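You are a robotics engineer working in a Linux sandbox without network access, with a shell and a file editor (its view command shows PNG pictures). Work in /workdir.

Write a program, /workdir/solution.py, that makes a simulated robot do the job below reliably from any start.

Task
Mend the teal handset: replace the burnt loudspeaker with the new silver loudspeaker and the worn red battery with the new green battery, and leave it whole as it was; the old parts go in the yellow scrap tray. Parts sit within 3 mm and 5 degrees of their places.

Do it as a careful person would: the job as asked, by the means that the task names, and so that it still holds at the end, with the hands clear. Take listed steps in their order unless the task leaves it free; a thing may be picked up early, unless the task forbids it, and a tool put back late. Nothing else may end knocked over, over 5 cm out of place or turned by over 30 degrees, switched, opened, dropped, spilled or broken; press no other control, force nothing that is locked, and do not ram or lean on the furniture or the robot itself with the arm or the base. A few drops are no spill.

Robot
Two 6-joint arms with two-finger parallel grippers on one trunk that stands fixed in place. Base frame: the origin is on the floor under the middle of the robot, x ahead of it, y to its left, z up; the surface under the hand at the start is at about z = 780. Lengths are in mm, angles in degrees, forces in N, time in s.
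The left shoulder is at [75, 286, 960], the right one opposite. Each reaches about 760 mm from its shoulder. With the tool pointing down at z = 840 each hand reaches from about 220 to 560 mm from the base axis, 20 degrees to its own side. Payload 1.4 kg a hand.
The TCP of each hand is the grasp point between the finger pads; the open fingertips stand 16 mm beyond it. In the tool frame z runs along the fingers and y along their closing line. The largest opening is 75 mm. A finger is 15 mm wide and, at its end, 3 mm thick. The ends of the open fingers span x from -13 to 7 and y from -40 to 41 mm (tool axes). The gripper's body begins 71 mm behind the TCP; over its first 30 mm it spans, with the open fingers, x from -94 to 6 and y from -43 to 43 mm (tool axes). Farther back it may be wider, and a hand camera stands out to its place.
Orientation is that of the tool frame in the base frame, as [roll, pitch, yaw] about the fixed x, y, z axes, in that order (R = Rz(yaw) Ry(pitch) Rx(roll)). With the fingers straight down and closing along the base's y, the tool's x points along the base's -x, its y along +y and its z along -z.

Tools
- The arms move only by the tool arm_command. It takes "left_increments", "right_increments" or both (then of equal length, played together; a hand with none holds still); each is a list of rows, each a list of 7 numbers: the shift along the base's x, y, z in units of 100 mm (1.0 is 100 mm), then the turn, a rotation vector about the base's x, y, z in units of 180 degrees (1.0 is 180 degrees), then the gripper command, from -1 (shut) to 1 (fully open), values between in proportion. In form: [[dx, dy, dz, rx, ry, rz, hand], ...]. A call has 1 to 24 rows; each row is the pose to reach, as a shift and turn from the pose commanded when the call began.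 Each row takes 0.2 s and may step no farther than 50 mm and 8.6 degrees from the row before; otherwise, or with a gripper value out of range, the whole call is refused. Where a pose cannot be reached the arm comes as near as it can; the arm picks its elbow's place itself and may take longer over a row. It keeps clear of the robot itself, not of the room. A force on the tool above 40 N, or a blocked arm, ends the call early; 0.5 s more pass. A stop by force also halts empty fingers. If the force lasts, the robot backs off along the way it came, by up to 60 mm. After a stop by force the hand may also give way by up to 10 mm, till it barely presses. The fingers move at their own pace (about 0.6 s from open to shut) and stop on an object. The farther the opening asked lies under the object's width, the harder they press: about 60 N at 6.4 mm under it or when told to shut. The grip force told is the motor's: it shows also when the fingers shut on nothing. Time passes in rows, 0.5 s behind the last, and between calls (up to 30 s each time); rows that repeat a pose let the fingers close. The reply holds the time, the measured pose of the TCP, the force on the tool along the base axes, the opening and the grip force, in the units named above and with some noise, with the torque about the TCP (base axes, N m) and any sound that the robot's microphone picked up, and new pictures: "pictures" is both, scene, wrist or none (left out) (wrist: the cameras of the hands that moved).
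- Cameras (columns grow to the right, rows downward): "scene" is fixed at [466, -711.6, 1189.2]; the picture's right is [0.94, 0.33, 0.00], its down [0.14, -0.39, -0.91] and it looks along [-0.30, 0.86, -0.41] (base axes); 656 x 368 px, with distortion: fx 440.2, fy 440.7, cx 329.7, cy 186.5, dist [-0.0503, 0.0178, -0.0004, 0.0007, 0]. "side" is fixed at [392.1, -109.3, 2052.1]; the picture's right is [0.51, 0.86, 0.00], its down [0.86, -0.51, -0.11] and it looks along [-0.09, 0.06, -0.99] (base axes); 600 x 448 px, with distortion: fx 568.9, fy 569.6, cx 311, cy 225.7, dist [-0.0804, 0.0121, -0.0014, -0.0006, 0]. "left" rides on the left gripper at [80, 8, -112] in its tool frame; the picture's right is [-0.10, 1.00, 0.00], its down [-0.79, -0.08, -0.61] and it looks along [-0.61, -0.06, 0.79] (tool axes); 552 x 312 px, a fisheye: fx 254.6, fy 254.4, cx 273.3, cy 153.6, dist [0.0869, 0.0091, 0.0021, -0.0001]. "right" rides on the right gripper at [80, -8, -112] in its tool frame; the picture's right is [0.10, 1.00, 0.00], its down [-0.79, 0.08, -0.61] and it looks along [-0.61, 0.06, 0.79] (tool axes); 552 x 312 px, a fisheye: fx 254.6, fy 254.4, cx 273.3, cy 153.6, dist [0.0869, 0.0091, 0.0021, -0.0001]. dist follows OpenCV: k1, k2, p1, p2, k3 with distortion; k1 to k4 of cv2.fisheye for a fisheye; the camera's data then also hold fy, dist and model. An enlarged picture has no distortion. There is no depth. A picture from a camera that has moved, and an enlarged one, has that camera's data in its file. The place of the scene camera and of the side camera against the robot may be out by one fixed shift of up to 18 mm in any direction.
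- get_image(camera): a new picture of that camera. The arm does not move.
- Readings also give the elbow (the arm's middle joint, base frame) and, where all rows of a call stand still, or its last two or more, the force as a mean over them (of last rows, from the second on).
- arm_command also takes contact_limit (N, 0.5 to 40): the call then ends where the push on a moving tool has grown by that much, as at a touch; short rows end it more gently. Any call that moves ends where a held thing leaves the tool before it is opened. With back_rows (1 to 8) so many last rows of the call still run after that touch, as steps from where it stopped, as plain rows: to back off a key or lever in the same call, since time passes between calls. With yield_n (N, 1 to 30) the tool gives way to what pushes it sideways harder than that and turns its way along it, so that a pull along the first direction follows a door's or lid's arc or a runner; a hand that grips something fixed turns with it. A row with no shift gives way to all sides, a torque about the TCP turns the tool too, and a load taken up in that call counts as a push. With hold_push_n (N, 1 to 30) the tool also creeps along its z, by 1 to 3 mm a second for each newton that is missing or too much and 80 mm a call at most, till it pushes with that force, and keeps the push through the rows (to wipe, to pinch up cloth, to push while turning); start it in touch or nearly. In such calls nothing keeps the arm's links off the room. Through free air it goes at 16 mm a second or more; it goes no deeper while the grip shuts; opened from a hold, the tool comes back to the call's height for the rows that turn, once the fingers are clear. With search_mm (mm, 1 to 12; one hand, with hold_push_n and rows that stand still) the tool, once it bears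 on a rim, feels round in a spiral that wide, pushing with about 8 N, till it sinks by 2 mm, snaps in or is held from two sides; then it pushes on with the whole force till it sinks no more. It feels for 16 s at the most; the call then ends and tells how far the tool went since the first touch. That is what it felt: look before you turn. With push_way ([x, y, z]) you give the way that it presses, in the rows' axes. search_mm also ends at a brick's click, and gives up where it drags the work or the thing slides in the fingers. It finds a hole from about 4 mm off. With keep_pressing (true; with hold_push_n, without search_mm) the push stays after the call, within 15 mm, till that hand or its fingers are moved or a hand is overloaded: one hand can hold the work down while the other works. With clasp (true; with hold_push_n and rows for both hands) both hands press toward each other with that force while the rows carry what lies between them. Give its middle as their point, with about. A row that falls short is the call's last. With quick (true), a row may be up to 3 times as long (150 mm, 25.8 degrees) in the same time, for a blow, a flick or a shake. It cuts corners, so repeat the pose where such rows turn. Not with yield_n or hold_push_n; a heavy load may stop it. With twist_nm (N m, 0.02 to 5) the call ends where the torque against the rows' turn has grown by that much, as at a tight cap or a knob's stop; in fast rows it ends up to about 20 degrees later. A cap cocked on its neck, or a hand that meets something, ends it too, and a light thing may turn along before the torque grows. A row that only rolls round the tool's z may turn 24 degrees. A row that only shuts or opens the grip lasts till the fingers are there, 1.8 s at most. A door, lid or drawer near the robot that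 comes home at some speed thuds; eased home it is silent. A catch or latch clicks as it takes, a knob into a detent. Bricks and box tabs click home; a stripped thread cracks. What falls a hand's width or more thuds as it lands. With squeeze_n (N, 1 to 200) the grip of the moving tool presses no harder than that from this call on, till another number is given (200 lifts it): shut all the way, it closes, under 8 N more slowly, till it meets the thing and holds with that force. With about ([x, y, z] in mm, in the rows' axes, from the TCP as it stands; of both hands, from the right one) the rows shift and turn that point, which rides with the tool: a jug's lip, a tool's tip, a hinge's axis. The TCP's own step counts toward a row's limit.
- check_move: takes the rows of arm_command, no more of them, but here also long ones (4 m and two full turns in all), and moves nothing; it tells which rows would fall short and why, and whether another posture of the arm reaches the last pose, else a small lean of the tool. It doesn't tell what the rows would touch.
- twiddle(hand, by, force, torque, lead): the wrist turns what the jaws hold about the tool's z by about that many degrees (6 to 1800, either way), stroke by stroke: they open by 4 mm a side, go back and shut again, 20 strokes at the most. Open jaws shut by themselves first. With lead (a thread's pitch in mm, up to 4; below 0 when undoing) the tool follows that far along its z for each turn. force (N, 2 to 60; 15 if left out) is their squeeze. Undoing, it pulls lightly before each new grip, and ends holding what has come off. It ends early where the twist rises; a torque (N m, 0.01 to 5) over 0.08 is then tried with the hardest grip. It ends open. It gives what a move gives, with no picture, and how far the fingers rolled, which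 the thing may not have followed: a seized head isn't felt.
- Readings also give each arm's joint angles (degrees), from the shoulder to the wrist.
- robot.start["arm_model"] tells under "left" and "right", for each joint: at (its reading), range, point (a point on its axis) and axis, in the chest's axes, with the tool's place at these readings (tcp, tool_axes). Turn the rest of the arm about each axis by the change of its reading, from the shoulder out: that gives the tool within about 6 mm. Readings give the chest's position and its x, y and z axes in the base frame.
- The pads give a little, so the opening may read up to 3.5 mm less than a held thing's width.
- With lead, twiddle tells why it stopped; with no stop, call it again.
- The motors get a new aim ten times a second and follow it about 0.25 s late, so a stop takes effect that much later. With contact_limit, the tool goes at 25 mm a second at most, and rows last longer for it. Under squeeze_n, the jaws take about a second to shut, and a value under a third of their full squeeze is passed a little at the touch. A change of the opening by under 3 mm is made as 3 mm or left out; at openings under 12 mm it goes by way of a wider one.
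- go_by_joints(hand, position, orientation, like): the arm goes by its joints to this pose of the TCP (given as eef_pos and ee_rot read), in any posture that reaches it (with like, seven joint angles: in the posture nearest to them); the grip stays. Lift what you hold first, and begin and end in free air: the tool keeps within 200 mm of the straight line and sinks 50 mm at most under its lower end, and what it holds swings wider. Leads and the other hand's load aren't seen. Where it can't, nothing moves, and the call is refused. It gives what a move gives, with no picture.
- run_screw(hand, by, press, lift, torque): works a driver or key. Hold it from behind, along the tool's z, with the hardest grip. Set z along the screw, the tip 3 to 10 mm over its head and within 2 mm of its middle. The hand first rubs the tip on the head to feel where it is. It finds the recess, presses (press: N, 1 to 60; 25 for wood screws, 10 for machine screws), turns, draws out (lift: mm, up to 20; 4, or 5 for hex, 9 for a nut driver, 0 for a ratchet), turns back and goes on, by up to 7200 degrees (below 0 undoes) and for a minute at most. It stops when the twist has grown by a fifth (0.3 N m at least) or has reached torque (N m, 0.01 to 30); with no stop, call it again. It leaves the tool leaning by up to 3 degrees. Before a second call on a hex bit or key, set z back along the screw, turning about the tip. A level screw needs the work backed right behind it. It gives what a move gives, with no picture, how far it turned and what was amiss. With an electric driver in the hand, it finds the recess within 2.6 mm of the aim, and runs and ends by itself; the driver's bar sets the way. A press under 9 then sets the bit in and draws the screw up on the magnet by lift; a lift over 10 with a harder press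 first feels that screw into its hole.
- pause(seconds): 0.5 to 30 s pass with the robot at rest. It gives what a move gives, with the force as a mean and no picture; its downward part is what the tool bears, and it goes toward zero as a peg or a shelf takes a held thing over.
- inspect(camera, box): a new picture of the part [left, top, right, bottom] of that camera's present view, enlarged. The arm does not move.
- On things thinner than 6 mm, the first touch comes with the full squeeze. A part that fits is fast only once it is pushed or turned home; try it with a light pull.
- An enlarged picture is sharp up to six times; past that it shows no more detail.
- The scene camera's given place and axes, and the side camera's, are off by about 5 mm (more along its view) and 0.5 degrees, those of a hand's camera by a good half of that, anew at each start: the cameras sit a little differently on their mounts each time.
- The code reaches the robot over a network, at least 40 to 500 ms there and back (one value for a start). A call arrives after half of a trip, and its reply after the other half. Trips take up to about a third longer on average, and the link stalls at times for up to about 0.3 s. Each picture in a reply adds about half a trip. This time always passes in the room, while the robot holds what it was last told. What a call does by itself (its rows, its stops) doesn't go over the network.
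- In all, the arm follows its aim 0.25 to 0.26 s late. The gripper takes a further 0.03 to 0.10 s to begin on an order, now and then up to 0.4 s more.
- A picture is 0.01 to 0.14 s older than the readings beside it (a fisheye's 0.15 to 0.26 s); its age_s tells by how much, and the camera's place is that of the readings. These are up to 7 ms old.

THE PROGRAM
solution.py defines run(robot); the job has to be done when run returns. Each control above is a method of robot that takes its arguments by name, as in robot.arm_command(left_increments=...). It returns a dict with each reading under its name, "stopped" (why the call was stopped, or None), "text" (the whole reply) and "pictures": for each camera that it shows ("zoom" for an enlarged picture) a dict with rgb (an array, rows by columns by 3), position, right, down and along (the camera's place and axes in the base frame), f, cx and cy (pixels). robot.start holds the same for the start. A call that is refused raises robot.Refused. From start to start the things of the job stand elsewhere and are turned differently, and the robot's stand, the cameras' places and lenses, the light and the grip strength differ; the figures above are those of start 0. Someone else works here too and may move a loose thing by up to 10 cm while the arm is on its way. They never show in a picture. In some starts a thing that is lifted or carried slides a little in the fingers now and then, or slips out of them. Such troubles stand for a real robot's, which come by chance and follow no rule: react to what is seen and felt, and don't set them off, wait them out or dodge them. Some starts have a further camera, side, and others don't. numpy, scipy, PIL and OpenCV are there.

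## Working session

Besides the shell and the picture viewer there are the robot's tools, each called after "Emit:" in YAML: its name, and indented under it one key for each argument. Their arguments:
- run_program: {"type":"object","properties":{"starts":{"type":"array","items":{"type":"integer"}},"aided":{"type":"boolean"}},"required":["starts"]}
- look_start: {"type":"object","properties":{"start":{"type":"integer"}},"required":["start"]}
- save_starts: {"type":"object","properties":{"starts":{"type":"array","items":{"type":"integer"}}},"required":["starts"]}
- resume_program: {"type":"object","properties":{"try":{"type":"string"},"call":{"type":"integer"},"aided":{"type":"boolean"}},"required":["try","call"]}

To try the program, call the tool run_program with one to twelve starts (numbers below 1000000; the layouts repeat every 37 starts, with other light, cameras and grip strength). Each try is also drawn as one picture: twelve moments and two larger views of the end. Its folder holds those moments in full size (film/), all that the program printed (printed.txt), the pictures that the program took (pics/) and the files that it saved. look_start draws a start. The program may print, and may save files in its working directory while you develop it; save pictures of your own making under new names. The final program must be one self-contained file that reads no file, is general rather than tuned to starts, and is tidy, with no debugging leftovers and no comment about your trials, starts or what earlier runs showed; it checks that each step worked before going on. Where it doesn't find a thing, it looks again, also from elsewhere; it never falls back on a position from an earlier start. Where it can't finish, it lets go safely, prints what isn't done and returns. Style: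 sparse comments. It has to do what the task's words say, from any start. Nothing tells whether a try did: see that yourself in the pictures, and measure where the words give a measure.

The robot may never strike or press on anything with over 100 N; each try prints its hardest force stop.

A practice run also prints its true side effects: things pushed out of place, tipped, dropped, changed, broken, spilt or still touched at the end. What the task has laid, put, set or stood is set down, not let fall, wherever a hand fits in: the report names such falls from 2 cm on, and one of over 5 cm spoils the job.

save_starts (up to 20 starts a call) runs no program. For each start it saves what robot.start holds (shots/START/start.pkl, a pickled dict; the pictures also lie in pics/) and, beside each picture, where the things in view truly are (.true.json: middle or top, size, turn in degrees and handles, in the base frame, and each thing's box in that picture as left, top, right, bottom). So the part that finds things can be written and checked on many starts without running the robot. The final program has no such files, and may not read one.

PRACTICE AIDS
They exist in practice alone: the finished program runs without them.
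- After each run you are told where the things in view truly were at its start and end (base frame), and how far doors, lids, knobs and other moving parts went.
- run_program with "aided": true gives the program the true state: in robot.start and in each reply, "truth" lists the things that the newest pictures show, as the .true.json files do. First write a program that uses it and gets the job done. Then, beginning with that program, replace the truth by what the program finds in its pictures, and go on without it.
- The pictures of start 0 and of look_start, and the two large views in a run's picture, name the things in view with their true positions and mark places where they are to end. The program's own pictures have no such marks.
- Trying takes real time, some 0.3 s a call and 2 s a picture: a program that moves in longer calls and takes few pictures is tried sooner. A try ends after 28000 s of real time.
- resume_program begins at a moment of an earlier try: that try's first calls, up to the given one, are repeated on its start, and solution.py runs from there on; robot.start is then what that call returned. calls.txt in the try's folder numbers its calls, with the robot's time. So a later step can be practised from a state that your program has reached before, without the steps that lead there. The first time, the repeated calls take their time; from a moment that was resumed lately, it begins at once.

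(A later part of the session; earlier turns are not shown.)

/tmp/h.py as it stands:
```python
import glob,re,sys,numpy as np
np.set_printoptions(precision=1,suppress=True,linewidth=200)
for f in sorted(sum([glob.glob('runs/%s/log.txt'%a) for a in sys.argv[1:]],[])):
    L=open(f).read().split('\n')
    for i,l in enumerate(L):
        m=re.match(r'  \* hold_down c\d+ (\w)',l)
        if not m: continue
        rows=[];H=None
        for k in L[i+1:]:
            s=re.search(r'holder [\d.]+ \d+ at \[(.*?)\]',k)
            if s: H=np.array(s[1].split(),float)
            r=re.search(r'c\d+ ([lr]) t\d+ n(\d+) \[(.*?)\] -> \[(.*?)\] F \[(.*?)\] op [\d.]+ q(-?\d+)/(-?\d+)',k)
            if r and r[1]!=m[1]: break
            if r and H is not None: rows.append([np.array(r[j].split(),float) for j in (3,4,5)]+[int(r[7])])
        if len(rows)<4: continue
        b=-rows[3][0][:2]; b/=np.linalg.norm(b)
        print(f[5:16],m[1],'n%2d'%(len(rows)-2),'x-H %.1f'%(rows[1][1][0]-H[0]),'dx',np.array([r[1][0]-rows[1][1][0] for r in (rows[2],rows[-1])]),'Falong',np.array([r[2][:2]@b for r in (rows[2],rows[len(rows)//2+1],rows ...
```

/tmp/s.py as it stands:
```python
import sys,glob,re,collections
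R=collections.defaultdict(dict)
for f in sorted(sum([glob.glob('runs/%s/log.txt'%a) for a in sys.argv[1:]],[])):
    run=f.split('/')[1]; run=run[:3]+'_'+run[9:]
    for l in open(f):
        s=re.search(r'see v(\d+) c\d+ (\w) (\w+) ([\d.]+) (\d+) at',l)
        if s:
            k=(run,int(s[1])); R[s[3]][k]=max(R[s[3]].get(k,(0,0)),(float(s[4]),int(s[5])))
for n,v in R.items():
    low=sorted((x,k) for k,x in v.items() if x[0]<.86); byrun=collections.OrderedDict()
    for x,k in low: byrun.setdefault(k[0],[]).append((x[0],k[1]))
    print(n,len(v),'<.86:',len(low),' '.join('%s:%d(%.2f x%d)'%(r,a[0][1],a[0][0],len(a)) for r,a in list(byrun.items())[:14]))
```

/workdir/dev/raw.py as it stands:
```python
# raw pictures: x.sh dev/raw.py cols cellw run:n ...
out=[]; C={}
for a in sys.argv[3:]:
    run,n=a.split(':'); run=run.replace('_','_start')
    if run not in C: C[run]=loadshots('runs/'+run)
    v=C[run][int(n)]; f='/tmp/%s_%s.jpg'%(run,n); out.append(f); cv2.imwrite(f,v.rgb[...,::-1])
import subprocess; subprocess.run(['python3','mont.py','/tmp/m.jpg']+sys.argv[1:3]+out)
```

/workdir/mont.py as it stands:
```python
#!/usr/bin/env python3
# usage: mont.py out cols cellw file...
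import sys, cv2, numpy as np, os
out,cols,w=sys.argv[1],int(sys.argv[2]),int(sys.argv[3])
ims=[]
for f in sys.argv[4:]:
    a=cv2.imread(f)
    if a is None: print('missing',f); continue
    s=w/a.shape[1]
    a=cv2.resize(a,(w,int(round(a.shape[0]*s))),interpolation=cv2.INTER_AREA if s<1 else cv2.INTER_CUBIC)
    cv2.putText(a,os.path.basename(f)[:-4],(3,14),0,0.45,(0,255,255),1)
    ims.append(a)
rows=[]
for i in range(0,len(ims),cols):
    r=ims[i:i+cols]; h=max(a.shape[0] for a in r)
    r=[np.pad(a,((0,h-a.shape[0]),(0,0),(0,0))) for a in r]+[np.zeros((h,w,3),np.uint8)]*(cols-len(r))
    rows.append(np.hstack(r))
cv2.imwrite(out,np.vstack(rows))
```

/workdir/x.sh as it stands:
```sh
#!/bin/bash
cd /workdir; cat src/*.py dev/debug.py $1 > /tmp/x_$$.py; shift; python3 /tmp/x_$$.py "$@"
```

```bash
cd /workdir && grep -n "STEP\|PRINT" runs/060_start95/log.txt; awk '/^STEP 8/,0' runs/060_start95/log.txt | grep -v pause | cut -c1-210 | head -150
```

```text
1:STEP 0 call 0
24:STEP 1 call 16
33:STEP 2 call 22
57:STEP 3 call 39
66:STEP 4 call 46
140:STEP 5 call 112
187:STEP 6 call 150
259:STEP 7 call 214
311:STEP 8 call 257
369:PRINT Trouble: the silver loudspeaker is not where it was.
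539:PRINT Trouble: the silver loudspeaker has been moved.
557:PRINT Trouble: the silver loudspeaker is not where it was.
612:PRINT Trouble: the silver loudspeaker is not where it was.
659:PRINT Trouble: the silver loudspeaker is not where it was.
660:STEP 9 call 411
666:PRINT Not done: fit the silver loudspeaker; fit the inner frame; fit the green battery; fit the cover.
STEP 8 call 257
  * let_go c257
  * install c257 silver loudspeaker
  * take c257 silver loudspeaker right lean 0 yaw 0
  * find c257 silver loudspeaker 
        c258 l t386 n10 [-197.5  252.3   85.4] -> [256.5 476.  192.4] F [-2.9 -1.7 -2.1] op 75.0 q111/72 L5
        c260 r t391 n12 [263.9 293.3 -85. ] -> [ 518.1 -183.9  101.9] F [-4.9 -1.4 -1.2] op 74.9 q59/73 L1
      see v43 c262 r silver_loudspeaker 1.00 56 at [ 524.48 -183.75   16.74] [ 0.09 -1.29 26.15] moved [-1.8  -0.6   5.16]
        c263 r t394 n2 [ -1.4  -1.  -42.6] -> [ 517.3 -185.3   59.1] F [6.  1.6 0.2] op 33.0 q69/63 L1
      see v44 c265 r silver_loudspeaker 1.00 56 at [ 524.75 -183.43   18.94] [-0.77 -1.33 26.14] moved [0.43 0.15 2.19]
        c266 r t397 n2 [  1.2   1.  -16.6] -> [ 520.2 -183.1   43.7] F [-0.2  0.2  1.9] op 33.0 q69/60 L0
      see v45 c268 r silver_loudspeaker 1.00 56 at [ 524.05 -181.72   17.92] [-0.71 -1.12 26.14] moved [ 0.11  1.86 -0.99]
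        c269 r t401 n4 [ -0.7   1.6 -12.3] -> [ 520.5 -181.1   31.9] F [0.  0.  0.2] op 33.0 q70/59 L0
      see v46 c271 r silver_loudspeaker 1.00 56 at [ 523.75 -180.84   17.36] [-0.04 -0.93 26.15] moved [ 0.11  0.93 -0.55]
        c272 r t404 n1 [-0.7  0.6 -0.9] -> [ 518.9 -180.8   29.4] F [ 3.5  1.5 -0.5] op 33.0 q70/58 L0
      see v47 c274 r silver_loudspeaker 1.00 56 at [ 524.17 -181.76   17.82] [ 0.11 -0.85 26.15] moved [-0.02 -1.01  0.46]
        c275 r t407 n1 [ 0.4 -0.9  0.8] -> [ 519.4 -181.3   29.7] F [-0.1 -0.6 -0.4] op 33.0 q70/58 L0
      see v48 c277 r silver_loudspeaker 1.00 56 at [ 524.22 -182.1    17.75] [ 0.18 -0.86 26.15] moved [-0.11 -0.33 -0.07]
        c278 r t411 n3 [0. 0. 0.] -> [ 520.2 -180.9   30.9] F [ 1.3  0.2 -1.1] op 18.9 q70/59 L1
        c279 r t413 n4 [ 1.   0.6 31.6] -> [ 520.6 -181.5   61.5] F [-0.7  0.4 -1.5] op 18.9 q66/65 L0
      see v49 c281 r silver_loudspeaker 1.00 56 at [ 525.87 -182.24   49.67] [ 0.24 -0.72 26.15] moved [ 1.27 -0.09  1.41]
  * lay c281 right 
        c282 r t418 n11 [-169.2  133.3   -1.2] -> [352.  -47.4  62. ] F [-0.5 -0.8  0.6] op 18.9 q87/56 L1
        c284 r t421 n4 [ -0.2  -0.1 -33.5] -> [352.5 -47.1  28.5] F [ 0.7 -0.1  0.9] op 18.9 q90/50 L1
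        c286 r t425 n13 [  0.   0. -24.] -> [352.  -48.1  18. ] F [0.3 0.  1.4] op 18.9 q91/48 L0  > stopped in row 9 (right hand): touch
        c287 r t427 n13 [  0.   0. -24.] -> [351.5 -47.4  17.8] F [1.  0.1 1.7] op 18.9 q91/48 L0  > stopped in row 4 (right hand): touch
        c288 r t429 n2 [0. 0. 0.] -> [355.4 -47.3  18.2] F [1.  1.8 3.3] op 32.8 q91/47 L1
        c289 r t430 n3 [ 3.9  0.1 69.3] -> [356.1 -48.1  83.8] F [-0.1 -1.8 -1.7] op 33.0 q84/59 L1
  * take c291 silver loudspeaker left lean 0 yaw 0
  * find c291 silver loudspeaker 
        c292 r t436 n13 [ -98.9 -428.2  102.6] -> [ 256.1 -475.1  187.4] F [-0.2 -0.8  0.1] op 33.0 q110/73 L1
        c294 l t442 n16 [  93.1 -536.   -85.4] -> [350.  -60.1 109. ] F [-3.4  4.4 -0.9] op 75.0 q56/69 L6
      see v50 c296 l silver_loudspeaker 1.00 56 at [350.99 -55.31   4.68] [ 0.01  0.17 -0.74] moved [-4.7  -4.94 -1.36]
  * sound c296
        c297 l t445 n2 [ -4.7  -6.3 -56.3] -> [345.  -65.3  51.6] F [-3.6  4.5 -0.5] op 55.0 q61/62 L4
      see v51 c300 l silver_loudspeaker 0.00 0 at [351.58 -57.28   6.14] [ 0.01  0.17 -0.74] moved [ 0.62 -1.97  1.46]
      see v51 c300 l silver_loudspeaker 0.00 0 at [351.58 -57.28   6.14] [  0.26  -0.02 179.26] moved [-0.62  1.97  1.46]
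      see v51 c300 l silver_loudspeaker 0.00 0 at [353.93 -56.91   5.67] [ 0.22 32.17 -0.72] moved [ 2.09 -1.57  2.44]
      see v51 c300 l silver_loudspeaker 0.00 0 at [349.3  -57.02   6.19] [ -0.19 -31.83  -0.73] moved [-0.72 -1.74  2.19]
      see v51 c300 l silver_loudspeaker 0.00 0 at [352.18 -59.15   7.63] [32.01 -0.05 -0.77] moved [ 1.24 -1.79  4.57]
      see v51 c300 l silver_loudspeaker 0.00 0 at [350.06 -56.58   5.69] [-31.99   0.37  -0.68] moved [-0.92 -1.52  0.2 ]
      see v51 c300 l silver_loudspeaker 0.04 4 at [360.73 -63.22  20.56] [ 0.09  0.1  -0.74] moved [ 9.8  -7.79 16.2 ]
PRINT Trouble: the silver loudspeaker is not where it was.
  * let_go c300
        c301 l t450 n2 [-0.2  0.9 39.4] -> [345.  -64.7  88.9] F [-1.9  2.6 -0.6] op 32.2 q54/69 L4
  * install c302 silver loudspeaker
  * take c302 silver loudspeaker left lean 0 yaw 0
  * find c302 silver loudspeaker 
        c303 l t454 n1 [ 0.1 -0.1 15.8] -> [345.1 -65.6 104.9] F [ 1.7 -2.1  0.2] op 74.9 q55/70 L6
      see v52 c305 l silver_loudspeaker 0.00 0 at [349.91 -57.68   6.7 ] [ 0.01  0.17 -0.74] moved [-1.05 -2.39  2.02]
      see v52 c305 l silver_loudspeaker 0.00 0 at [349.91 -57.68   6.7 ] [  0.26  -0.02 179.26] moved [1.05 2.39 2.02]
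      see v52 c305 l silver_loudspeaker 0.00 0 at [350.6  -57.77   6.73] [ 0.22 32.17 -0.72] moved [-1.29 -2.47  1.58]
      see v52 c305 l silver_loudspeaker 0.00 0 at [348.42 -57.51   6.72] [ -0.19 -31.83  -0.73] moved [-1.18 -2.23  3.1 ]
      see v52 c305 l silver_loudspeaker 0.00 0 at [351.36 -58.98   7.75] [32.01 -0.05 -0.77] moved [ 0.41 -1.59  4.58]
      see v52 c305 l silver_loudspeaker 0.00 0 at [350.77 -57.26   6.23] [-31.99   0.37  -0.68] moved [-0.19 -2.37  0.31]
      see v52 c305 l silver_loudspeaker 0.02 3 at [358.15 -41.99  35.57] [-0.16  0.01 -0.74] moved [ 6.9  13.42 31.19]
      see v54 c307 l silver_loudspeaker 0.54 30 at [444.74 -85.21  35.89] [ 0.83 -0.25 -0.75] moved [-14.8   20.95  31.21]
      see v54 c307 l silver_loudspeaker 0.54 30 at [444.74 -85.21  35.89] [ -0.39  -1.3  179.25] moved [ 14.8  -20.95  31.21]
      see v54 c307 l silver_loudspeaker 0.54 30 at [ 460.52 -103.2    10.93] [-0.31 32.28 -0.57] moved [-2.19  3.17  5.98]
      see v54 c307 l silver_loudspeaker 0.43 24 at [452.65 -97.56  19.57] [ -0.32 -31.81  -0.76] moved [ 2.08  8.7  16.24]
      see v54 c307 l silver_loudspeaker 0.36 20 at [451.39 -96.4   22.8 ] [31.24 -0.83 -0.89] moved [-8.01 17.85 10.18]
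      see v54 c307 l silver_loudspeaker 0.45 25 at [ 472.15 -125.84  -24.62] [-31.96   0.81  -0.89] moved [ 13.13  -0.75 -35.05]
      see v54 c307 l silver_loudspeaker 0.28 38 at [ 476.48 -123.63  -23.75] [-1.38  0.21 -0.74] moved [ 17.43 -17.06 -28.13]
      see v55 c308 l silver_loudspeaker 0.29 16 at [300.01 -59.91  10.77] [-0.4   0.19 -0.74] moved [ 8.44 20.43  6.1 ]
      see v55 c308 l silver_loudspeaker 0.29 16 at [300.13 -59.76  11.16] [  0.09   0.47 179.26] moved [ -8.56 -20.57   6.49]
      see v55 c308 l silver_loudspeaker 0.23 13 at [300.14 -59.57  10.66] [ 0.05 32.11 -0.68] moved [ 4.2  20.76  9.65]
      see v55 c308 l silver_loudspeaker 0.27 15 at [288.12 -67.46  -8.19] [ -0.18 -32.73  -0.72] moved [-9.76 12.72 -9.1 ]
      see v55 c308 l silver_loudspeaker 0.21 12 at [283.46 -91.61 -41.44] [31.47 -0.04 -0.68] moved [ -7.7  -34.28 -32.98]
      see v55 c308 l silver_loudspeaker 0.29 16 at [299.11 -61.36   7.64] [-31.71   0.45  -0.79] moved [ 7.56 14.61 12.6 ]
      see v55 c308 l silver_loudspeaker 0.08 10 at [ 287.46 -104.58  -14.11] [ 0.12 -0.39 -0.74] moved [ -3.53 -24.41 -18.49]
      see v56 c309 l silver_loudspeaker 0.23 13 at [314.15  11.4  -38.03] [ 0.   -0.27 -0.74] moved [ -3.69   6.03 -42.7 ]
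      see v56 c309 l silver_loudspeaker 0.23 13 at [314.15  11.4  -38.03] [ -0.43  -0.01 179.26] moved [  3.69  -6.03 -42.7 ]
      see v56 c309 l silver_loudspeaker 0.21 12 at [295.61  -5.4    3.98] [ 0.15 32.32 -0.71] moved [-18.19 -11.02 -12.22]
      see v56 c309 l silver_loudspeaker 0.20 11 at [322.24   3.79   5.88] [ -0.29 -32.15  -0.75] moved [ 4.35 -1.47 -1.33]
      see v56 c309 l silver_loudspeaker 0.20 11 at [291.27  -9.32  -8.44] [31.86 -0.44 -0.79] moved [-26.29 -19.77  -3.14]
      see v56 c309 l silver_loudspeaker 0.23 13 at [314.13  11.48 -38.55] [-31.95   0.2   -0.72] moved [ -3.71  28.19 -33.39]
      see v56 c309 l silver_loudspeaker 0.10 13 at [283.79  -7.16 -41.25] [-0.18 -0.4  -0.74] moved [-33.81 -12.92 -45.63]
        c312 l t464 n8 [111.6 -49.8   0.2] -> [ 455.5 -115.2  105.5] F [-5.1  4.3 -1. ] op 74.9 q60/35 L35
      see v57 c315 l silver_loudspeaker 0.41 23 at [ 483.66 -139.41  -19.68] [-0.35 -0.1  -0.74] moved [  8.43  -9.08 -24.35]
      see v57 c315 l silver_loudspeaker 0.46 26 at [ 482.39 -142.55  -29.59] [  1.77   0.12 179.25] moved [ -7.19  12.23 -34.27]
      see v57 c315 l silver_loudspeaker 0.54 30 at [ 492.59 -146.6   -27.93] [-0.09 35.48 -0.62] moved [ 32.17 -16.15 -18.37]
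      see v57 c315 l silver_loudspeaker 0.45 25 at [ 475.36 -130.07   -8.38] [ -1.53 -32.5   -1.11] moved [ -7.03   0.15 -11.04]
      see v57 c315 l silver_loudspeaker 0.41 23 at [ 472.54 -130.4    -9.9 ] [29.9   1.38 -0.3 ] moved [ -2.81  -8.   -12.21]
      see v57 c315 l silver_loudspeaker 0.46 26 at [ 469.21 -121.6     1.87] [-33.38   0.11  -0.69] moved [-6.26  8.84  2.18]
      see v57 c315 l silver_loudspeaker 0.24 33 at [ 474.77 -125.02   -6.34] [-0.51 -0.5  -0.74] moved [ -0.66   5.2  -10.72]
      see v59 c317 l silver_loudspeaker 0.39 22 at [ 464.71 -117.06    8.95] [ 0.48  0.67 -0.74] moved [-0.18  1.14  4.28]
      see v59 c317 l silver_loudspeaker 0.39 22 at [ 464.71 -117.06    8.95] [  1.05  -0.74 179.25] moved [ 0.18 -1.14  4.28]
      see v59 c317 l silver_loudspeaker 0.45 25 at [ 480.24 -138.71  -22.38] [ 0.53 30.08 -0.83] moved [ 27.7  -20.31 -14.63]
      see v59 c317 l silver_loudspeaker 0.39 22 at [ 454.67 -106.94   22.37] [ -0.3  -31.25  -0.75] moved [ 0.49 11.12 20.53]
      see v59 c317 l silver_loudspeaker 0.38 21 at [ 453.41 -105.84   25.11] [33.93 -2.16 -1.23] moved [-11.63  21.08  10.89]
      see v59 c317 l silver_loudspeaker 0.45 25 at [ 486.45 -140.74  -24.09] [-32.44   1.17  -1.  ] moved [ 21.87  -3.52 -36.16]
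      see v59 c317 l silver_loudspeaker 0.26 35 at [ 474.63 -124.81   -6.16] [-1.16 -0.56 -0.75] moved [  9.83  -6.48 -10.54]
      see v60 c318 l silver_loudspeaker 0.00 0 at [ 388.2  -158.43    8.46] [-0.   -0.   -0.74] moved [ 1.36 -0.66  3.79]
      see v60 c318 l silver_loudspeaker 0.00 0 at [ 388.2  -158.43    8.46] [ -0.     0.   179.26] moved [-1.36  0.66  3.79]
      see v60 c318 l silver_loudspeaker 0.00 0 at [ 383.9  -162.2     8.97] [ 0.21 32.   -0.72] moved [-4.62 -4.49  2.15]
      see v60 c318 l silver_loudspeaker 0.00 0 at [ 388.45 -158.67    9.24] [ -0.21 -32.    -0.72] moved [ 3.69 -0.9   3.04]
      see v60 c318 l silver_loudspeaker 0.00 0 at [ 389.68 -153.19    0.43] [32.   -0.21 -0.72] moved [ 2.78  1.54 -6.  ]
      see v60 c318 l silver_loudspeaker 0.00 0 at [ 387.73 -159.28    9.2 ] [-32.     0.21  -0.72] moved [ 0.9  -3.58  3.07]
      see v60 c318 l silver_loudspeaker 0.01 1 at [ 383.83 -162.19    8.62] [ 0.    0.   -0.74] moved [-2.96 -4.48  4.24]
      see v61 c319 l silver_loudspeaker 0.00 0 at [ 579.38 -123.49    9.36] [-0.    0.   -0.74] moved [3.97 1.15 4.69]
      see v61 c319 l silver_loudspeaker 0.00 0 at [ 579.99 -122.99    9.4 ] [  0.     0.   179.26] moved [-4.58 -1.66  4.73]
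      see v61 c319 l silver_loudspeaker 0.09 5 at [ 569.88 -143.08   -0.06] [ 0.3  32.08 -0.75] moved [ -1.86 -18.56  -6.77]
      see v61 c319 l silver_loudspeaker 0.00 0 at [ 572.08 -128.09    5.97] [ -0.21 -32.    -0.72] moved [-2.19 -3.55  2.87]
      see v61 c319 l silver_loudspeaker 0.07 4 at [ 576.89 -146.69  -10.57] [32.   -0.21 -0.73] moved [  1.78 -26.9   -1.19]
      see v61 c319 l silver_loudspeaker 0.00 0 at [ 579.26 -121.91    5.68] [-32.     0.21  -0.72] moved [3.83 1.89 2.33]
      see v61 c319 l silver_loudspeaker 0.09 12 at [ 553.92 -114.42   20.76] [ 0.76 -0.28 -0.74] moved [-21.61   9.89  16.38]
        c320 l t474 n8 [-77.5 136.6  -0.9] -> [379.7  20.7 104. ] F [ 3.2 -3.4  1. ] op 74.9 q74/63 L5
      see v62 c322 l silver_loudspeaker 0.00 0 at [390.07  35.73   1.69] [ 0.    0.   -0.74] moved [ 5.12  3.31 -2.98]
      see v62 c322 l silver_loudspeaker 0.00 0 at [390.07  35.73   1.69] [  0.    -0.   179.26] moved [-5.12 -3.31 -2.98]
      see v62 c322 l silver_loudspeaker 0.00 0 at [389.9   35.11   2.21] [ 0.21 32.   -0.72] moved [5.62 2.68 0.57]
      see v62 c322 l silver_loudspeaker 0.00 0 at [389.31  35.19   2.22] [ -0.21 -32.    -0.72] moved [ 2.3   2.76 -4.37]
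      see v62 c322 l silver_loudspeaker 0.00 0 at [390.07  35.84   1.72] [32.   -0.21 -0.72] moved [ 5.12  1.22 -4.28]
      see v62 c322 l silver_loudspeaker 0.00 0 at [390.07  35.63   1.72] [-32.     0.21  -0.72] moved [ 5.12  4.38 -0.78]
      see v62 c322 l silver_loudspeaker 0.11 15 at [367.62  24.09  -6.51] [-0.26  0.08 -0.74] moved [-17.17  -8.63 -10.89]
      see v64 c324 l silver_loudspeaker 0.32 18 at [349.24  22.14  23.47] [ 0.09 -0.05 -0.74] moved [ 4.07  7.49 18.8 ]
      see v64 c324 l silver_loudspeaker 0.32 18 at [349.28  22.22  23.62] [ -0.23  -0.15 179.26] moved [-4.11 -7.56 18.95]
      see v64 c324 l silver_loudspeaker 0.38 21 at [330.21 -20.6  -69.69] [ 0.37 33.34 -0.76] moved [ 27.29 -35.49 -70.66]
      see v64 c324 l silver_loudspeaker 0.39 22 at [344.06   5.61  -8.79] [ -0.9  -33.32  -0.91] moved [ -8.    -9.11 -10.91]
      see v64 c324 l silver_loudspeaker 0.41 23 at [349.01  22.16  22.15] [29.45  0.64 -0.47] moved [ 3.84 15.52 10.88]
      see v64 c324 l silver_loudspeaker 0.38 21 at [325.42 -30.46 -89.34] [-32.15  -0.71  -0.46] moved [ -19.07   11.41 -103.76]
      see v64 c324 l silver_loudspeaker 0.14 19 at [338.08  23.79 -28.15] [ 1.39  0.63 -0.74] moved [ -7.11   8.99 -32.53]
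      see v65 c325 l silver_loudspeaker 0.11 6 at [350.9  -10.71   8.85] [ 0.02  0.01 -0.74] moved [20.05 12.63  4.18]
      see v65 c325 l silver_loudspeaker 0.11 6 at [339.31 -28.05 -21.2 ] [  0.03  -0.03 179.26] moved [ -8.68   4.86 -25.87]
      see v65 c325 l silver_loudspeaker 0.11 6 at [327.65 -21.86   4.85] [ 0.16 32.01 -0.71] moved [-2.58  1.18 -1.44]
      see v65 c325 l silver_loudspeaker 0.52 13 at [321.36 -21.66  10.52] [ -0.4  -32.27  -0.78] moved [-4.94  1.3   9.95]
      see v65 c325 l silver_loudspeaker 0.14 8 at [342.06 -20.   -12.03] [32.1  -0.15 -0.71] moved [ 11.32  -6.22 -15.84]
      see v65 c325 l silver_loudspeaker 0.11 6 at [349.37 -17.27  -1.  ] [-31.99   0.21  -0.73] moved [18.6   8.24 -1.57]
      see v65 c325 l silver_loudspeaker 0.05 6 at [328.07 -23.73   6.33] [-0.06 -0.01 -0.74] moved [-2.62 -0.69  1.95]
      see v66 c326 l silver_loudspeaker 0.39 22 at [443.02  52.12  13.35] [-0.53 -0.32 -0.74] moved [-16.03  14.66   8.68]
      see v66 c326 l silver_loudspeaker 0.39 22 at [443.02  52.12  13.35] [ -0.5    0.83 179.25] moved [ 16.03 -14.66   8.68]
      see v66 c326 l silver_loudspeaker 0.43 24 at [448.79  42.57 -20.27] [-0.04 31.73 -0.65] moved [  4.73   5.18 -26.49]
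      see v66 c326 l silver_loudspeaker 0.27 15 at [460.65  40.07  13.72] [ -0.28 -31.72  -0.74] moved [6.18 2.84 6.77]
      see v66 c326 l silver_loudspeaker 0.25 14 at [460.43  40.28  14.55] [32.01 -1.16 -0.99] moved [1.54 7.7  6.8 ]
      see v66 c326 l silver_loudspeaker 0.21 12 at [460.23  42.44  15.34] [-32.22   0.25  -0.73] moved [ 1.31 -1.14 11.83]
      see v66 c326 l silver_loudspeaker 0.40 55 at [452.85  49.4   38.66] [ 5.86  2.39 -0.79] moved [-6.16 12.07 34.28]
        c327 l t482 n7 [ 51.1 -99.8   2.3] -> [429.7 -78.4 109.1] F [-3.8  4.5 -0.7] op 74.9 q59/48 L25
      see v67 c330 l silver_loudspeaker 0.38 21 at [448.62 -87.    -3.88] [ 0.45  0.34 -0.74] moved [ 5.02  1.26 -8.55]
      see v67 c330 l silver_loudspeaker 0.38 21 at [448.62 -87.    -3.88] [  0.54  -0.7  179.25] moved [-5.02 -1.26 -8.55]
      see v67 c330 l silver_loudspeaker 0.29 16 at [422.04 -56.08  47.47] [-1.58 30.3  -0.2 ] moved [-41.2   31.84  24.69]
      see v67 c330 l silver_loudspeaker 0.34 19 at [ 473.64 -117.46  -55.43] [ -0.41 -31.1   -0.78] moved [ -6.15 -28.87 -67.07]
      see v67 c330 l silver_loudspeaker 0.29 16 at [471.27 -87.46 -50.93] [31.97  0.23 -0.6 ] moved [ 27.68 -28.63 -47.7 ]
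      see v67 c330 l silver_loudspeaker 0.39 22 at [ 472.29 -115.65  -53.82] [-31.15   0.18  -0.72] moved [ 29.06   8.14 -63.92]
      see v67 c330 l silver_loudspeaker 0.17 23 at [ 459.83 -105.77  -10.81] [ 1.59  0.2  -0.74] moved [ 16.48 -17.36 -15.19]
      see v69 c332 l silver_loudspeaker 0.43 24 at [ 485.68 -157.4   -40.43] [-0.04  1.27 -0.74] moved [ 36.06 -15.41 -45.1 ]
      see v69 c332 l silver_loudspeaker 0.41 23 at [ 486.15 -158.04  -41.27] [  2.09   0.36 179.25] moved [-36.53  16.04 -45.94]
      see v69 c332 l silver_loudspeaker 0.25 14 at [ 474.84 -139.3   -15.51] [ 1.31 33.59 -1.09] moved [31.98  2.56 -3.85]
      see v69 c332 l silver_loudspeaker 0.59 33 at [ 450.84 -108.81   22.63] [ -0.09 -32.1   -0.69] moved [ 9.91 32.73 14.95]
      see v69 c332 l silver_loudspeaker 0.43 24 at [ 447.45 -104.28   29.  ] [33.41 -1.87 -1.19] moved [-2.86 44.34  0.94]
      see v69 c332 l silver_loudspeaker 0.48 27 at [ 482.96 -153.98  -35.36] [-31.38   1.66  -1.15] moved [ 33.29  11.13 -40.29]
      see v69 c332 l silver_loudspeaker 0.21 29 at [ 496.51 -174.09  -58.16] [-0.24  2.15 -0.76] moved [ 47.11 -31.95 -62.54]
```

```bash
cd /workdir && python3 /tmp/h.py '060*'; python3 /tmp/s.py '060*' | cut -c1-250
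```

```text
060_start11 r n 6 x-H -52.0 dx [4.1 5. ] Falong [-1.4  0.4 -5.3] Fz 16 q5 -18 -24
060_start11 r n 9 x-H -50.3 dx [3.7 2.3] Falong [-0.8 -3.6 -2.9] Fz 21 q5 -19 -25
060_start91 r n 6 x-H -49.9 dx [2.  4.3] Falong [-4.9 -0.7 -3.4] Fz 18 q5 -15 -20
060_start91 r n 6 x-H -50.9 dx [3.4 7. ] Falong [-4.7 -1.5 -3.1] Fz 19 q5 -15 -20
060_start92 r n11 x-H -47.1 dx [1.4 3.4] Falong [-1.1 -1.2 -3.6] Fz 17 q5 -29 -35
060_start93 r n11 x-H -49.8 dx [2.6 2.4] Falong [-1.7 -1.6 -6.1] Fz 18 q5 -38 -46
060_start93 r n12 x-H -49.7 dx [3.2 0.9] Falong [-1.  -1.8 -5. ] Fz 19 q5 -40 -47
060_start94 r n14 x-H -49.7 dx [ 2.9 -1.4] Falong [-2.4 -3.   0.1] Fz 17 q5 -48 -55
060_start95 r n13 x-H -44.9 dx [ 1.8 -1.1] Falong [-2.  -1.4 -4.3] Fz 17 q5 -45 -51
060_start95 r n13 x-H -46.7 dx [2.2 1.4] Falong [-2.8  0.8 -2.5] Fz 18 q5 -45 -51
060_start96 l n10 x-H -43.0 dx [2.6 1. ] Falong [-2.8 -0.  -4.9] Fz 16 q5 -27 -32
060_start96 l n 9 x-H -43.1 dx [1.8 0.1] Falong [-3.2 -0.7 -3.4] Fz 17 q5 -26 -31
060_start97 r n13 x-H -44.3 dx [3.4 5.9] Falong [-1.2 -2.1 -0.9] Fz 17 q5 -30 -36
060_start97 r n14 x-H -42.7 dx [2.5 2.1] Falong [-0.2 -3.6 -2.6] Fz 17 q5 -30 -35
handset 425 <.86: 18 060_91:124(0.72 x4) 060_111:111(0.77 x5) 060_93:113(0.79 x4) 060_96:114(0.81 x4) 060_94:117(0.83 x1)
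green_battery 105 <.86: 1 060_92:4(0.53 x1)
scrap_tray 60 <.86: 7 060_92:11(0.08 x2) 060_95:9(0.63 x1) 060_96:9(0.64 x1) 060_91:25(0.82 x1) 060_94:9(0.84 x2)
holder 14 <.86: 0 
cover 113 <.86: 0 
red_battery 31 <.86: 0 
inner_frame 115 <.86: 6 060_96:80(0.20 x5) 060_95:33(0.84 x1)
burnt_loudspeaker 39 <.86: 0 
silver_loudspeaker 215 <.86: 34 060_95:60(0.01 x34)
```

```bash
cd /workdir && sed -n 369,665p runs/060_start95/log.txt | grep -v pause | awk '{ if ($1=="see") { if ($2!=last) print; last=$2 } else print }' | cut -c1-170 | tail -62
```

```text
  * sound c350
        c351 l t513 n2 [  3.6   3.7 -51.6] -> [ 313.6 -152.7   55.7] F [-1.   3.  -0.2] op 33.3 q52/56 L16
      see v81 c353 l silver_loudspeaker 0.71 40 at [ 318.68 -143.38   10.01] [-1.43  1.59 -0.77] moved [1.39 2.75 2.61]
PRINT Trouble: the silver loudspeaker is not where it was.
  * let_go c353
        c354 l t516 n2 [ 0.7  0.7 35.8] -> [ 314.3 -151.9   89.8] F [-3.6  4.2 -0.9] op 33.3 q45/63 L16
  * install c356 silver loudspeaker
  * take c356 silver loudspeaker left lean 10 yaw 0
  * find c356 silver loudspeaker 
        c357 l t521 n1 [-2.7  4.7 15.8] -> [ 310.8 -146.   105.1] F [ 1.5 -3.7 -1. ] op 75.0 q55/57 L19
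      see v82 c359 l silver_loudspeaker 0.89 50 at [ 318.36 -144.74    8.89] [-2.    1.07 -0.76] moved [1.11 1.45 1.42]
  * sound c359
        c360 l t525 n2 [  2.5  -5.8 -49.6] -> [ 314.2 -152.5   56.3] F [ 2.6 -5.6 -0.2] op 45.1 q50/57 L16
      see v83 c362 l silver_loudspeaker 0.73 41 at [ 317.71 -144.2     9.89] [-1.22  1.58 -0.77] moved [-0.68  0.49  1.01]
        c363 l t528 n2 [ -1.   -0.7 -17.8] -> [ 313.7 -154.5   39.2] F [-2.7  5.7  0.5] op 32.2 q49/57 L15
      see v84 c365 l silver_loudspeaker 0.77 43 at [ 317.48 -144.17    9.9 ] [-0.98  1.51 -0.77] moved [-0.23  0.02  0.  ]
        c366 l t531 n1 [-0.6  0.1 -6.3] -> [ 312.3 -154.1   33.4] F [-0.4  0.9  0.6] op 32.2 q50/56 L14
      see v85 c368 l silver_loudspeaker 0.75 42 at [ 317.38 -144.23    9.88] [-0.68  1.35 -0.78] moved [-0.1  -0.06 -0.02]
        c369 l t535 n3 [ 0.   0.  -2.5] -> [ 312.  -153.9   31.8] F [0.1 0.  0.2] op 32.2 q50/56 L14
        c370 l t536 n3 [ 0.   0.  -2.5] -> [ 312.  -154.2   29.9] F [0.2 0.2 1.4] op 32.2 q50/55 L15
        c371 l t538 n3 [ 0.   0.  -2.5] -> [ 311.9 -154.2   26.9] F [-0.2 -1.4  0.7] op 32.2 q51/54 L15
        c372 l t539 n3 [ 0.   0.  -2.5] -> [ 312.7 -154.    25.9] F [ 1.8 -3.2  5.2] op 32.0 q51/54 L15
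        c373 l t541 n3 [ 0.   0.  -2.5] -> [ 312.  -154.3   25.7] F [1.  0.1 6.1] op 32.0 q51/54 L15
        c374 l t542 n3 [ 0.   0.  -2.5] -> [ 311.8 -154.2   25.2] F [ 1.9 -2.2 10.9] op 32.0 q52/54 L15
      see v86 c376 l silver_loudspeaker 0.64 36 at [ 317.21 -144.57    7.89] [-1.24  2.   -0.78] moved [-0.12 -0.31 -2.  ]
        c377 l t547 n4 [-0. -0. 15.] -> [ 312.1 -154.3   32.9] F [ 1.  -1.9 -0.3] op 32.2 q50/56 L15
    SOUNDED silver loudspeaker left 2.81
        c378 l t548 n2 [-0.2 -1.3 -5.4] -> [ 311.  -154.8   27.9] F [-1.3  4.1  0.2] op 32.2 q51/54 L15
      see v87 c380 l silver_loudspeaker 0.62 35 at [ 318.41 -144.07    9.81] [-1.3   1.81 -0.78] moved [1.25 2.19 3.77]
        c381 l t552 n1 [ 2.2 -0.2  1.3] -> [ 312.9 -154.8   28.7] F [-0.6  1.4  0.9] op 32.2 q51/54 L15
      see v88 c383 l silver_loudspeaker 0.61 34 at [ 319.51 -143.68    9.6 ] [-1.9   2.05 -0.78] moved [1.19 2.19 1.68]
PRINT Trouble: the silver loudspeaker is not where it was.
  * let_go c383
        c384 l t556 n3 [-0.1  0.1 61.9] -> [ 314.3 -155.9   91.8] F [-3.5  6.1 -0.6] op 32.2 q38/68 L16
  * install c385 silver loudspeaker
  * take c385 silver loudspeaker left lean 10 yaw 0
  * find c385 silver loudspeaker 
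        c386 l t558 n1 [-1.6  7.9 15.7] -> [ 311.3 -147.7  106.5] F [ 3.1 -6.6  1.2] op 75.0 q54/58 L19
      see v89 c389 l silver_loudspeaker 0.98 55 at [ 318.31 -144.54    8.93] [-1.46  1.28 -0.77] moved [0.03 1.34 0.94]
  * sound c389
        c390 l t563 n2 [  1.8  -6.  -50. ] -> [ 312.5 -155.3   58.2] F [-3.9  5.4  0.5] op 55.4 q48/59 L15
      see v90 c393 l silver_loudspeaker 0.79 44 at [ 317.59 -144.2    10.03] [-0.9   1.29 -0.78] moved [-0.75  0.31  1.1 ]
        c394 l t568 n2 [ -0.8  -0.2 -18.1] -> [ 312.  -154.2   39.7] F [ 0.8 -0.1  0.7] op 32.3 q49/57 L15
      see v91 c396 l silver_loudspeaker 0.77 43 at [ 317.75 -144.28    9.69] [-0.95  1.66 -0.78] moved [ 0.17 -0.08 -0.34]
        c397 l t571 n1 [ 0.3 -0.  -6.7] -> [ 311.9 -154.3   33.3] F [-0.3  0.8  1.1] op 32.3 q50/56 L15
      see v92 c399 l silver_loudspeaker 0.75 42 at [ 317.76 -144.27    9.58] [-0.86  1.8  -0.78] moved [ 0.    0.02 -0.11]
        c400 l t575 n3 [ 0.   0.  -2.5] -> [ 312.4 -154.4   31.7] F [-0.4  0.7  0.8] op 32.3 q50/55 L15
        c401 l t576 n3 [ 0.   0.  -2.5] -> [ 312.9 -154.9   28.4] F [-1.2  2.8  0.3] op 32.3 q50/55 L15
        c402 l t578 n3 [ 0.   0.  -2.5] -> [ 312.6 -154.3   26. ] F [0.5 0.1 2.2] op 32.3 q50/55 L14
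        c403 l t579 n3 [ 0.   0.  -2.5] -> [ 312.1 -154.5   25.8] F [ 1.9 -2.9  5.8] op 32.3 q50/55 L14
        c404 l t581 n3 [ 0.   0.  -2.5] -> [ 312.  -154.1   25.3] F [ 1.5 -2.1  7.7] op 32.3 q50/55 L14
        c405 l t582 n3 [ 0.   0.  -2.5] -> [ 312.  -153.8   24.6] F [ 0.3  1.5 11.4] op 32.3 q51/54 L14
      see v93 c407 l silver_loudspeaker 0.57 32 at [ 317.98 -144.1     7.68] [-1.09  1.95 -0.78] moved [ 0.28  0.21 -1.88]
        c408 l t586 n4 [-0. -0. 15.] -> [ 313.1 -154.9   33.1] F [-2.3  4.   0.4] op 32.3 q49/56 L14
    SOUNDED silver loudspeaker left 2.89
        c409 l t588 n2 [-0.6 -0.5 -6. ] -> [ 312.8 -152.7   26.7] F [ 3.2 -4.1  4.3] op 32.3 q53/53 L15
      see v94 c411 l silver_loudspeaker 0.61 34 at [ 319.11 -143.6     9.56] [-1.07  1.46 -0.78] moved [1.29 2.53 4.11]
PRINT Trouble: the silver loudspeaker is not where it was.
STEP 9 call 411
  * let_go c411
        c412 l t592 n3 [ 0.   0.  64.6] -> [ 313.7 -153.9   89.5] F [-3.6  6.6 -0.3] op 32.3 q42/65 L16
        c414 l t598 n19 [-56.  628.5  99.4] -> [258.4 473.8 190. ] F [-0.4 -1.3 -0.9] op 32.3 q112/71 L5
```

```bash
cd /workdir && ./x.sh dev/raw.py 4 400 060_95:50 060_95:82 060_95:83 060_95:85 060_95:87 060_95:88 060_95:89 060_95:94 && cp /tmp/m.jpg /tmp/m1.jpg; ls runs/060_start95/v08* runs/060_start95/v09*; python3 mont.py /tmp/m2.jpg 3 520 runs/060_start95/v083.jpg runs/060_start95/v087.jpg runs/060_start95/v087rrrrrr.jpg
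```

```text
runs/060_start95/v080.jpg
runs/060_start95/v081.jpg
runs/060_start95/v081r.jpg
runs/060_start95/v081rr.jpg
runs/060_start95/v081rrr.jpg
runs/060_start95/v081rrrr.jpg
runs/060_start95/v081rrrrr.jpg
runs/060_start95/v081rrrrrr.jpg
runs/060_start95/v083.jpg
runs/060_start95/v084.jpg
runs/060_start95/v085.jpg
runs/060_start95/v086.jpg
runs/060_start95/v086r.jpg
runs/060_start95/v086rr.jpg
runs/060_start95/v086rrr.jpg
runs/060_start95/v086rrrr.jpg
runs/060_start95/v086rrrrr.jpg
runs/060_start95/v086rrrrrr.jpg
runs/060_start95/v087.jpg
runs/060_start95/v087r.jpg
runs/060_start95/v087rr.jpg
runs/060_start95/v087rrr.jpg
runs/060_start95/v087rrrr.jpg
runs/060_start95/v087rrrrr.jpg
runs/060_start95/v087rrrrrr.jpg
runs/060_start95/v088.jpg
runs/060_start95/v088r.jpg
runs/060_start95/v088rr.jpg
runs/060_start95/v088rrr.jpg
runs/060_start95/v088rrrr.jpg
runs/060_start95/v088rrrrr.jpg
runs/060_start95/v088rrrrrr.jpg
runs/060_start95/v090.jpg
runs/060_start95/v091.jpg
runs/060_start95/v092.jpg
runs/060_start95/v093.jpg
runs/060_start95/v093r.jpg
runs/060_start95/v093rr.jpg
runs/060_start95/v093rrr.jpg
runs/060_start95/v093rrrr.jpg
runs/060_start95/v093rrrrr.jpg
runs/060_start95/v093rrrrrr.jpg
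runs/060_start95/v094.jpg
runs/060_start95/v094r.jpg
runs/060_start95/v094rr.jpg
runs/060_start95/v094rrr.jpg
runs/060_start95/v094rrrr.jpg
runs/060_start95/v094rrrrr.jpg
runs/060_start95/v094rrrrrr.jpg
```

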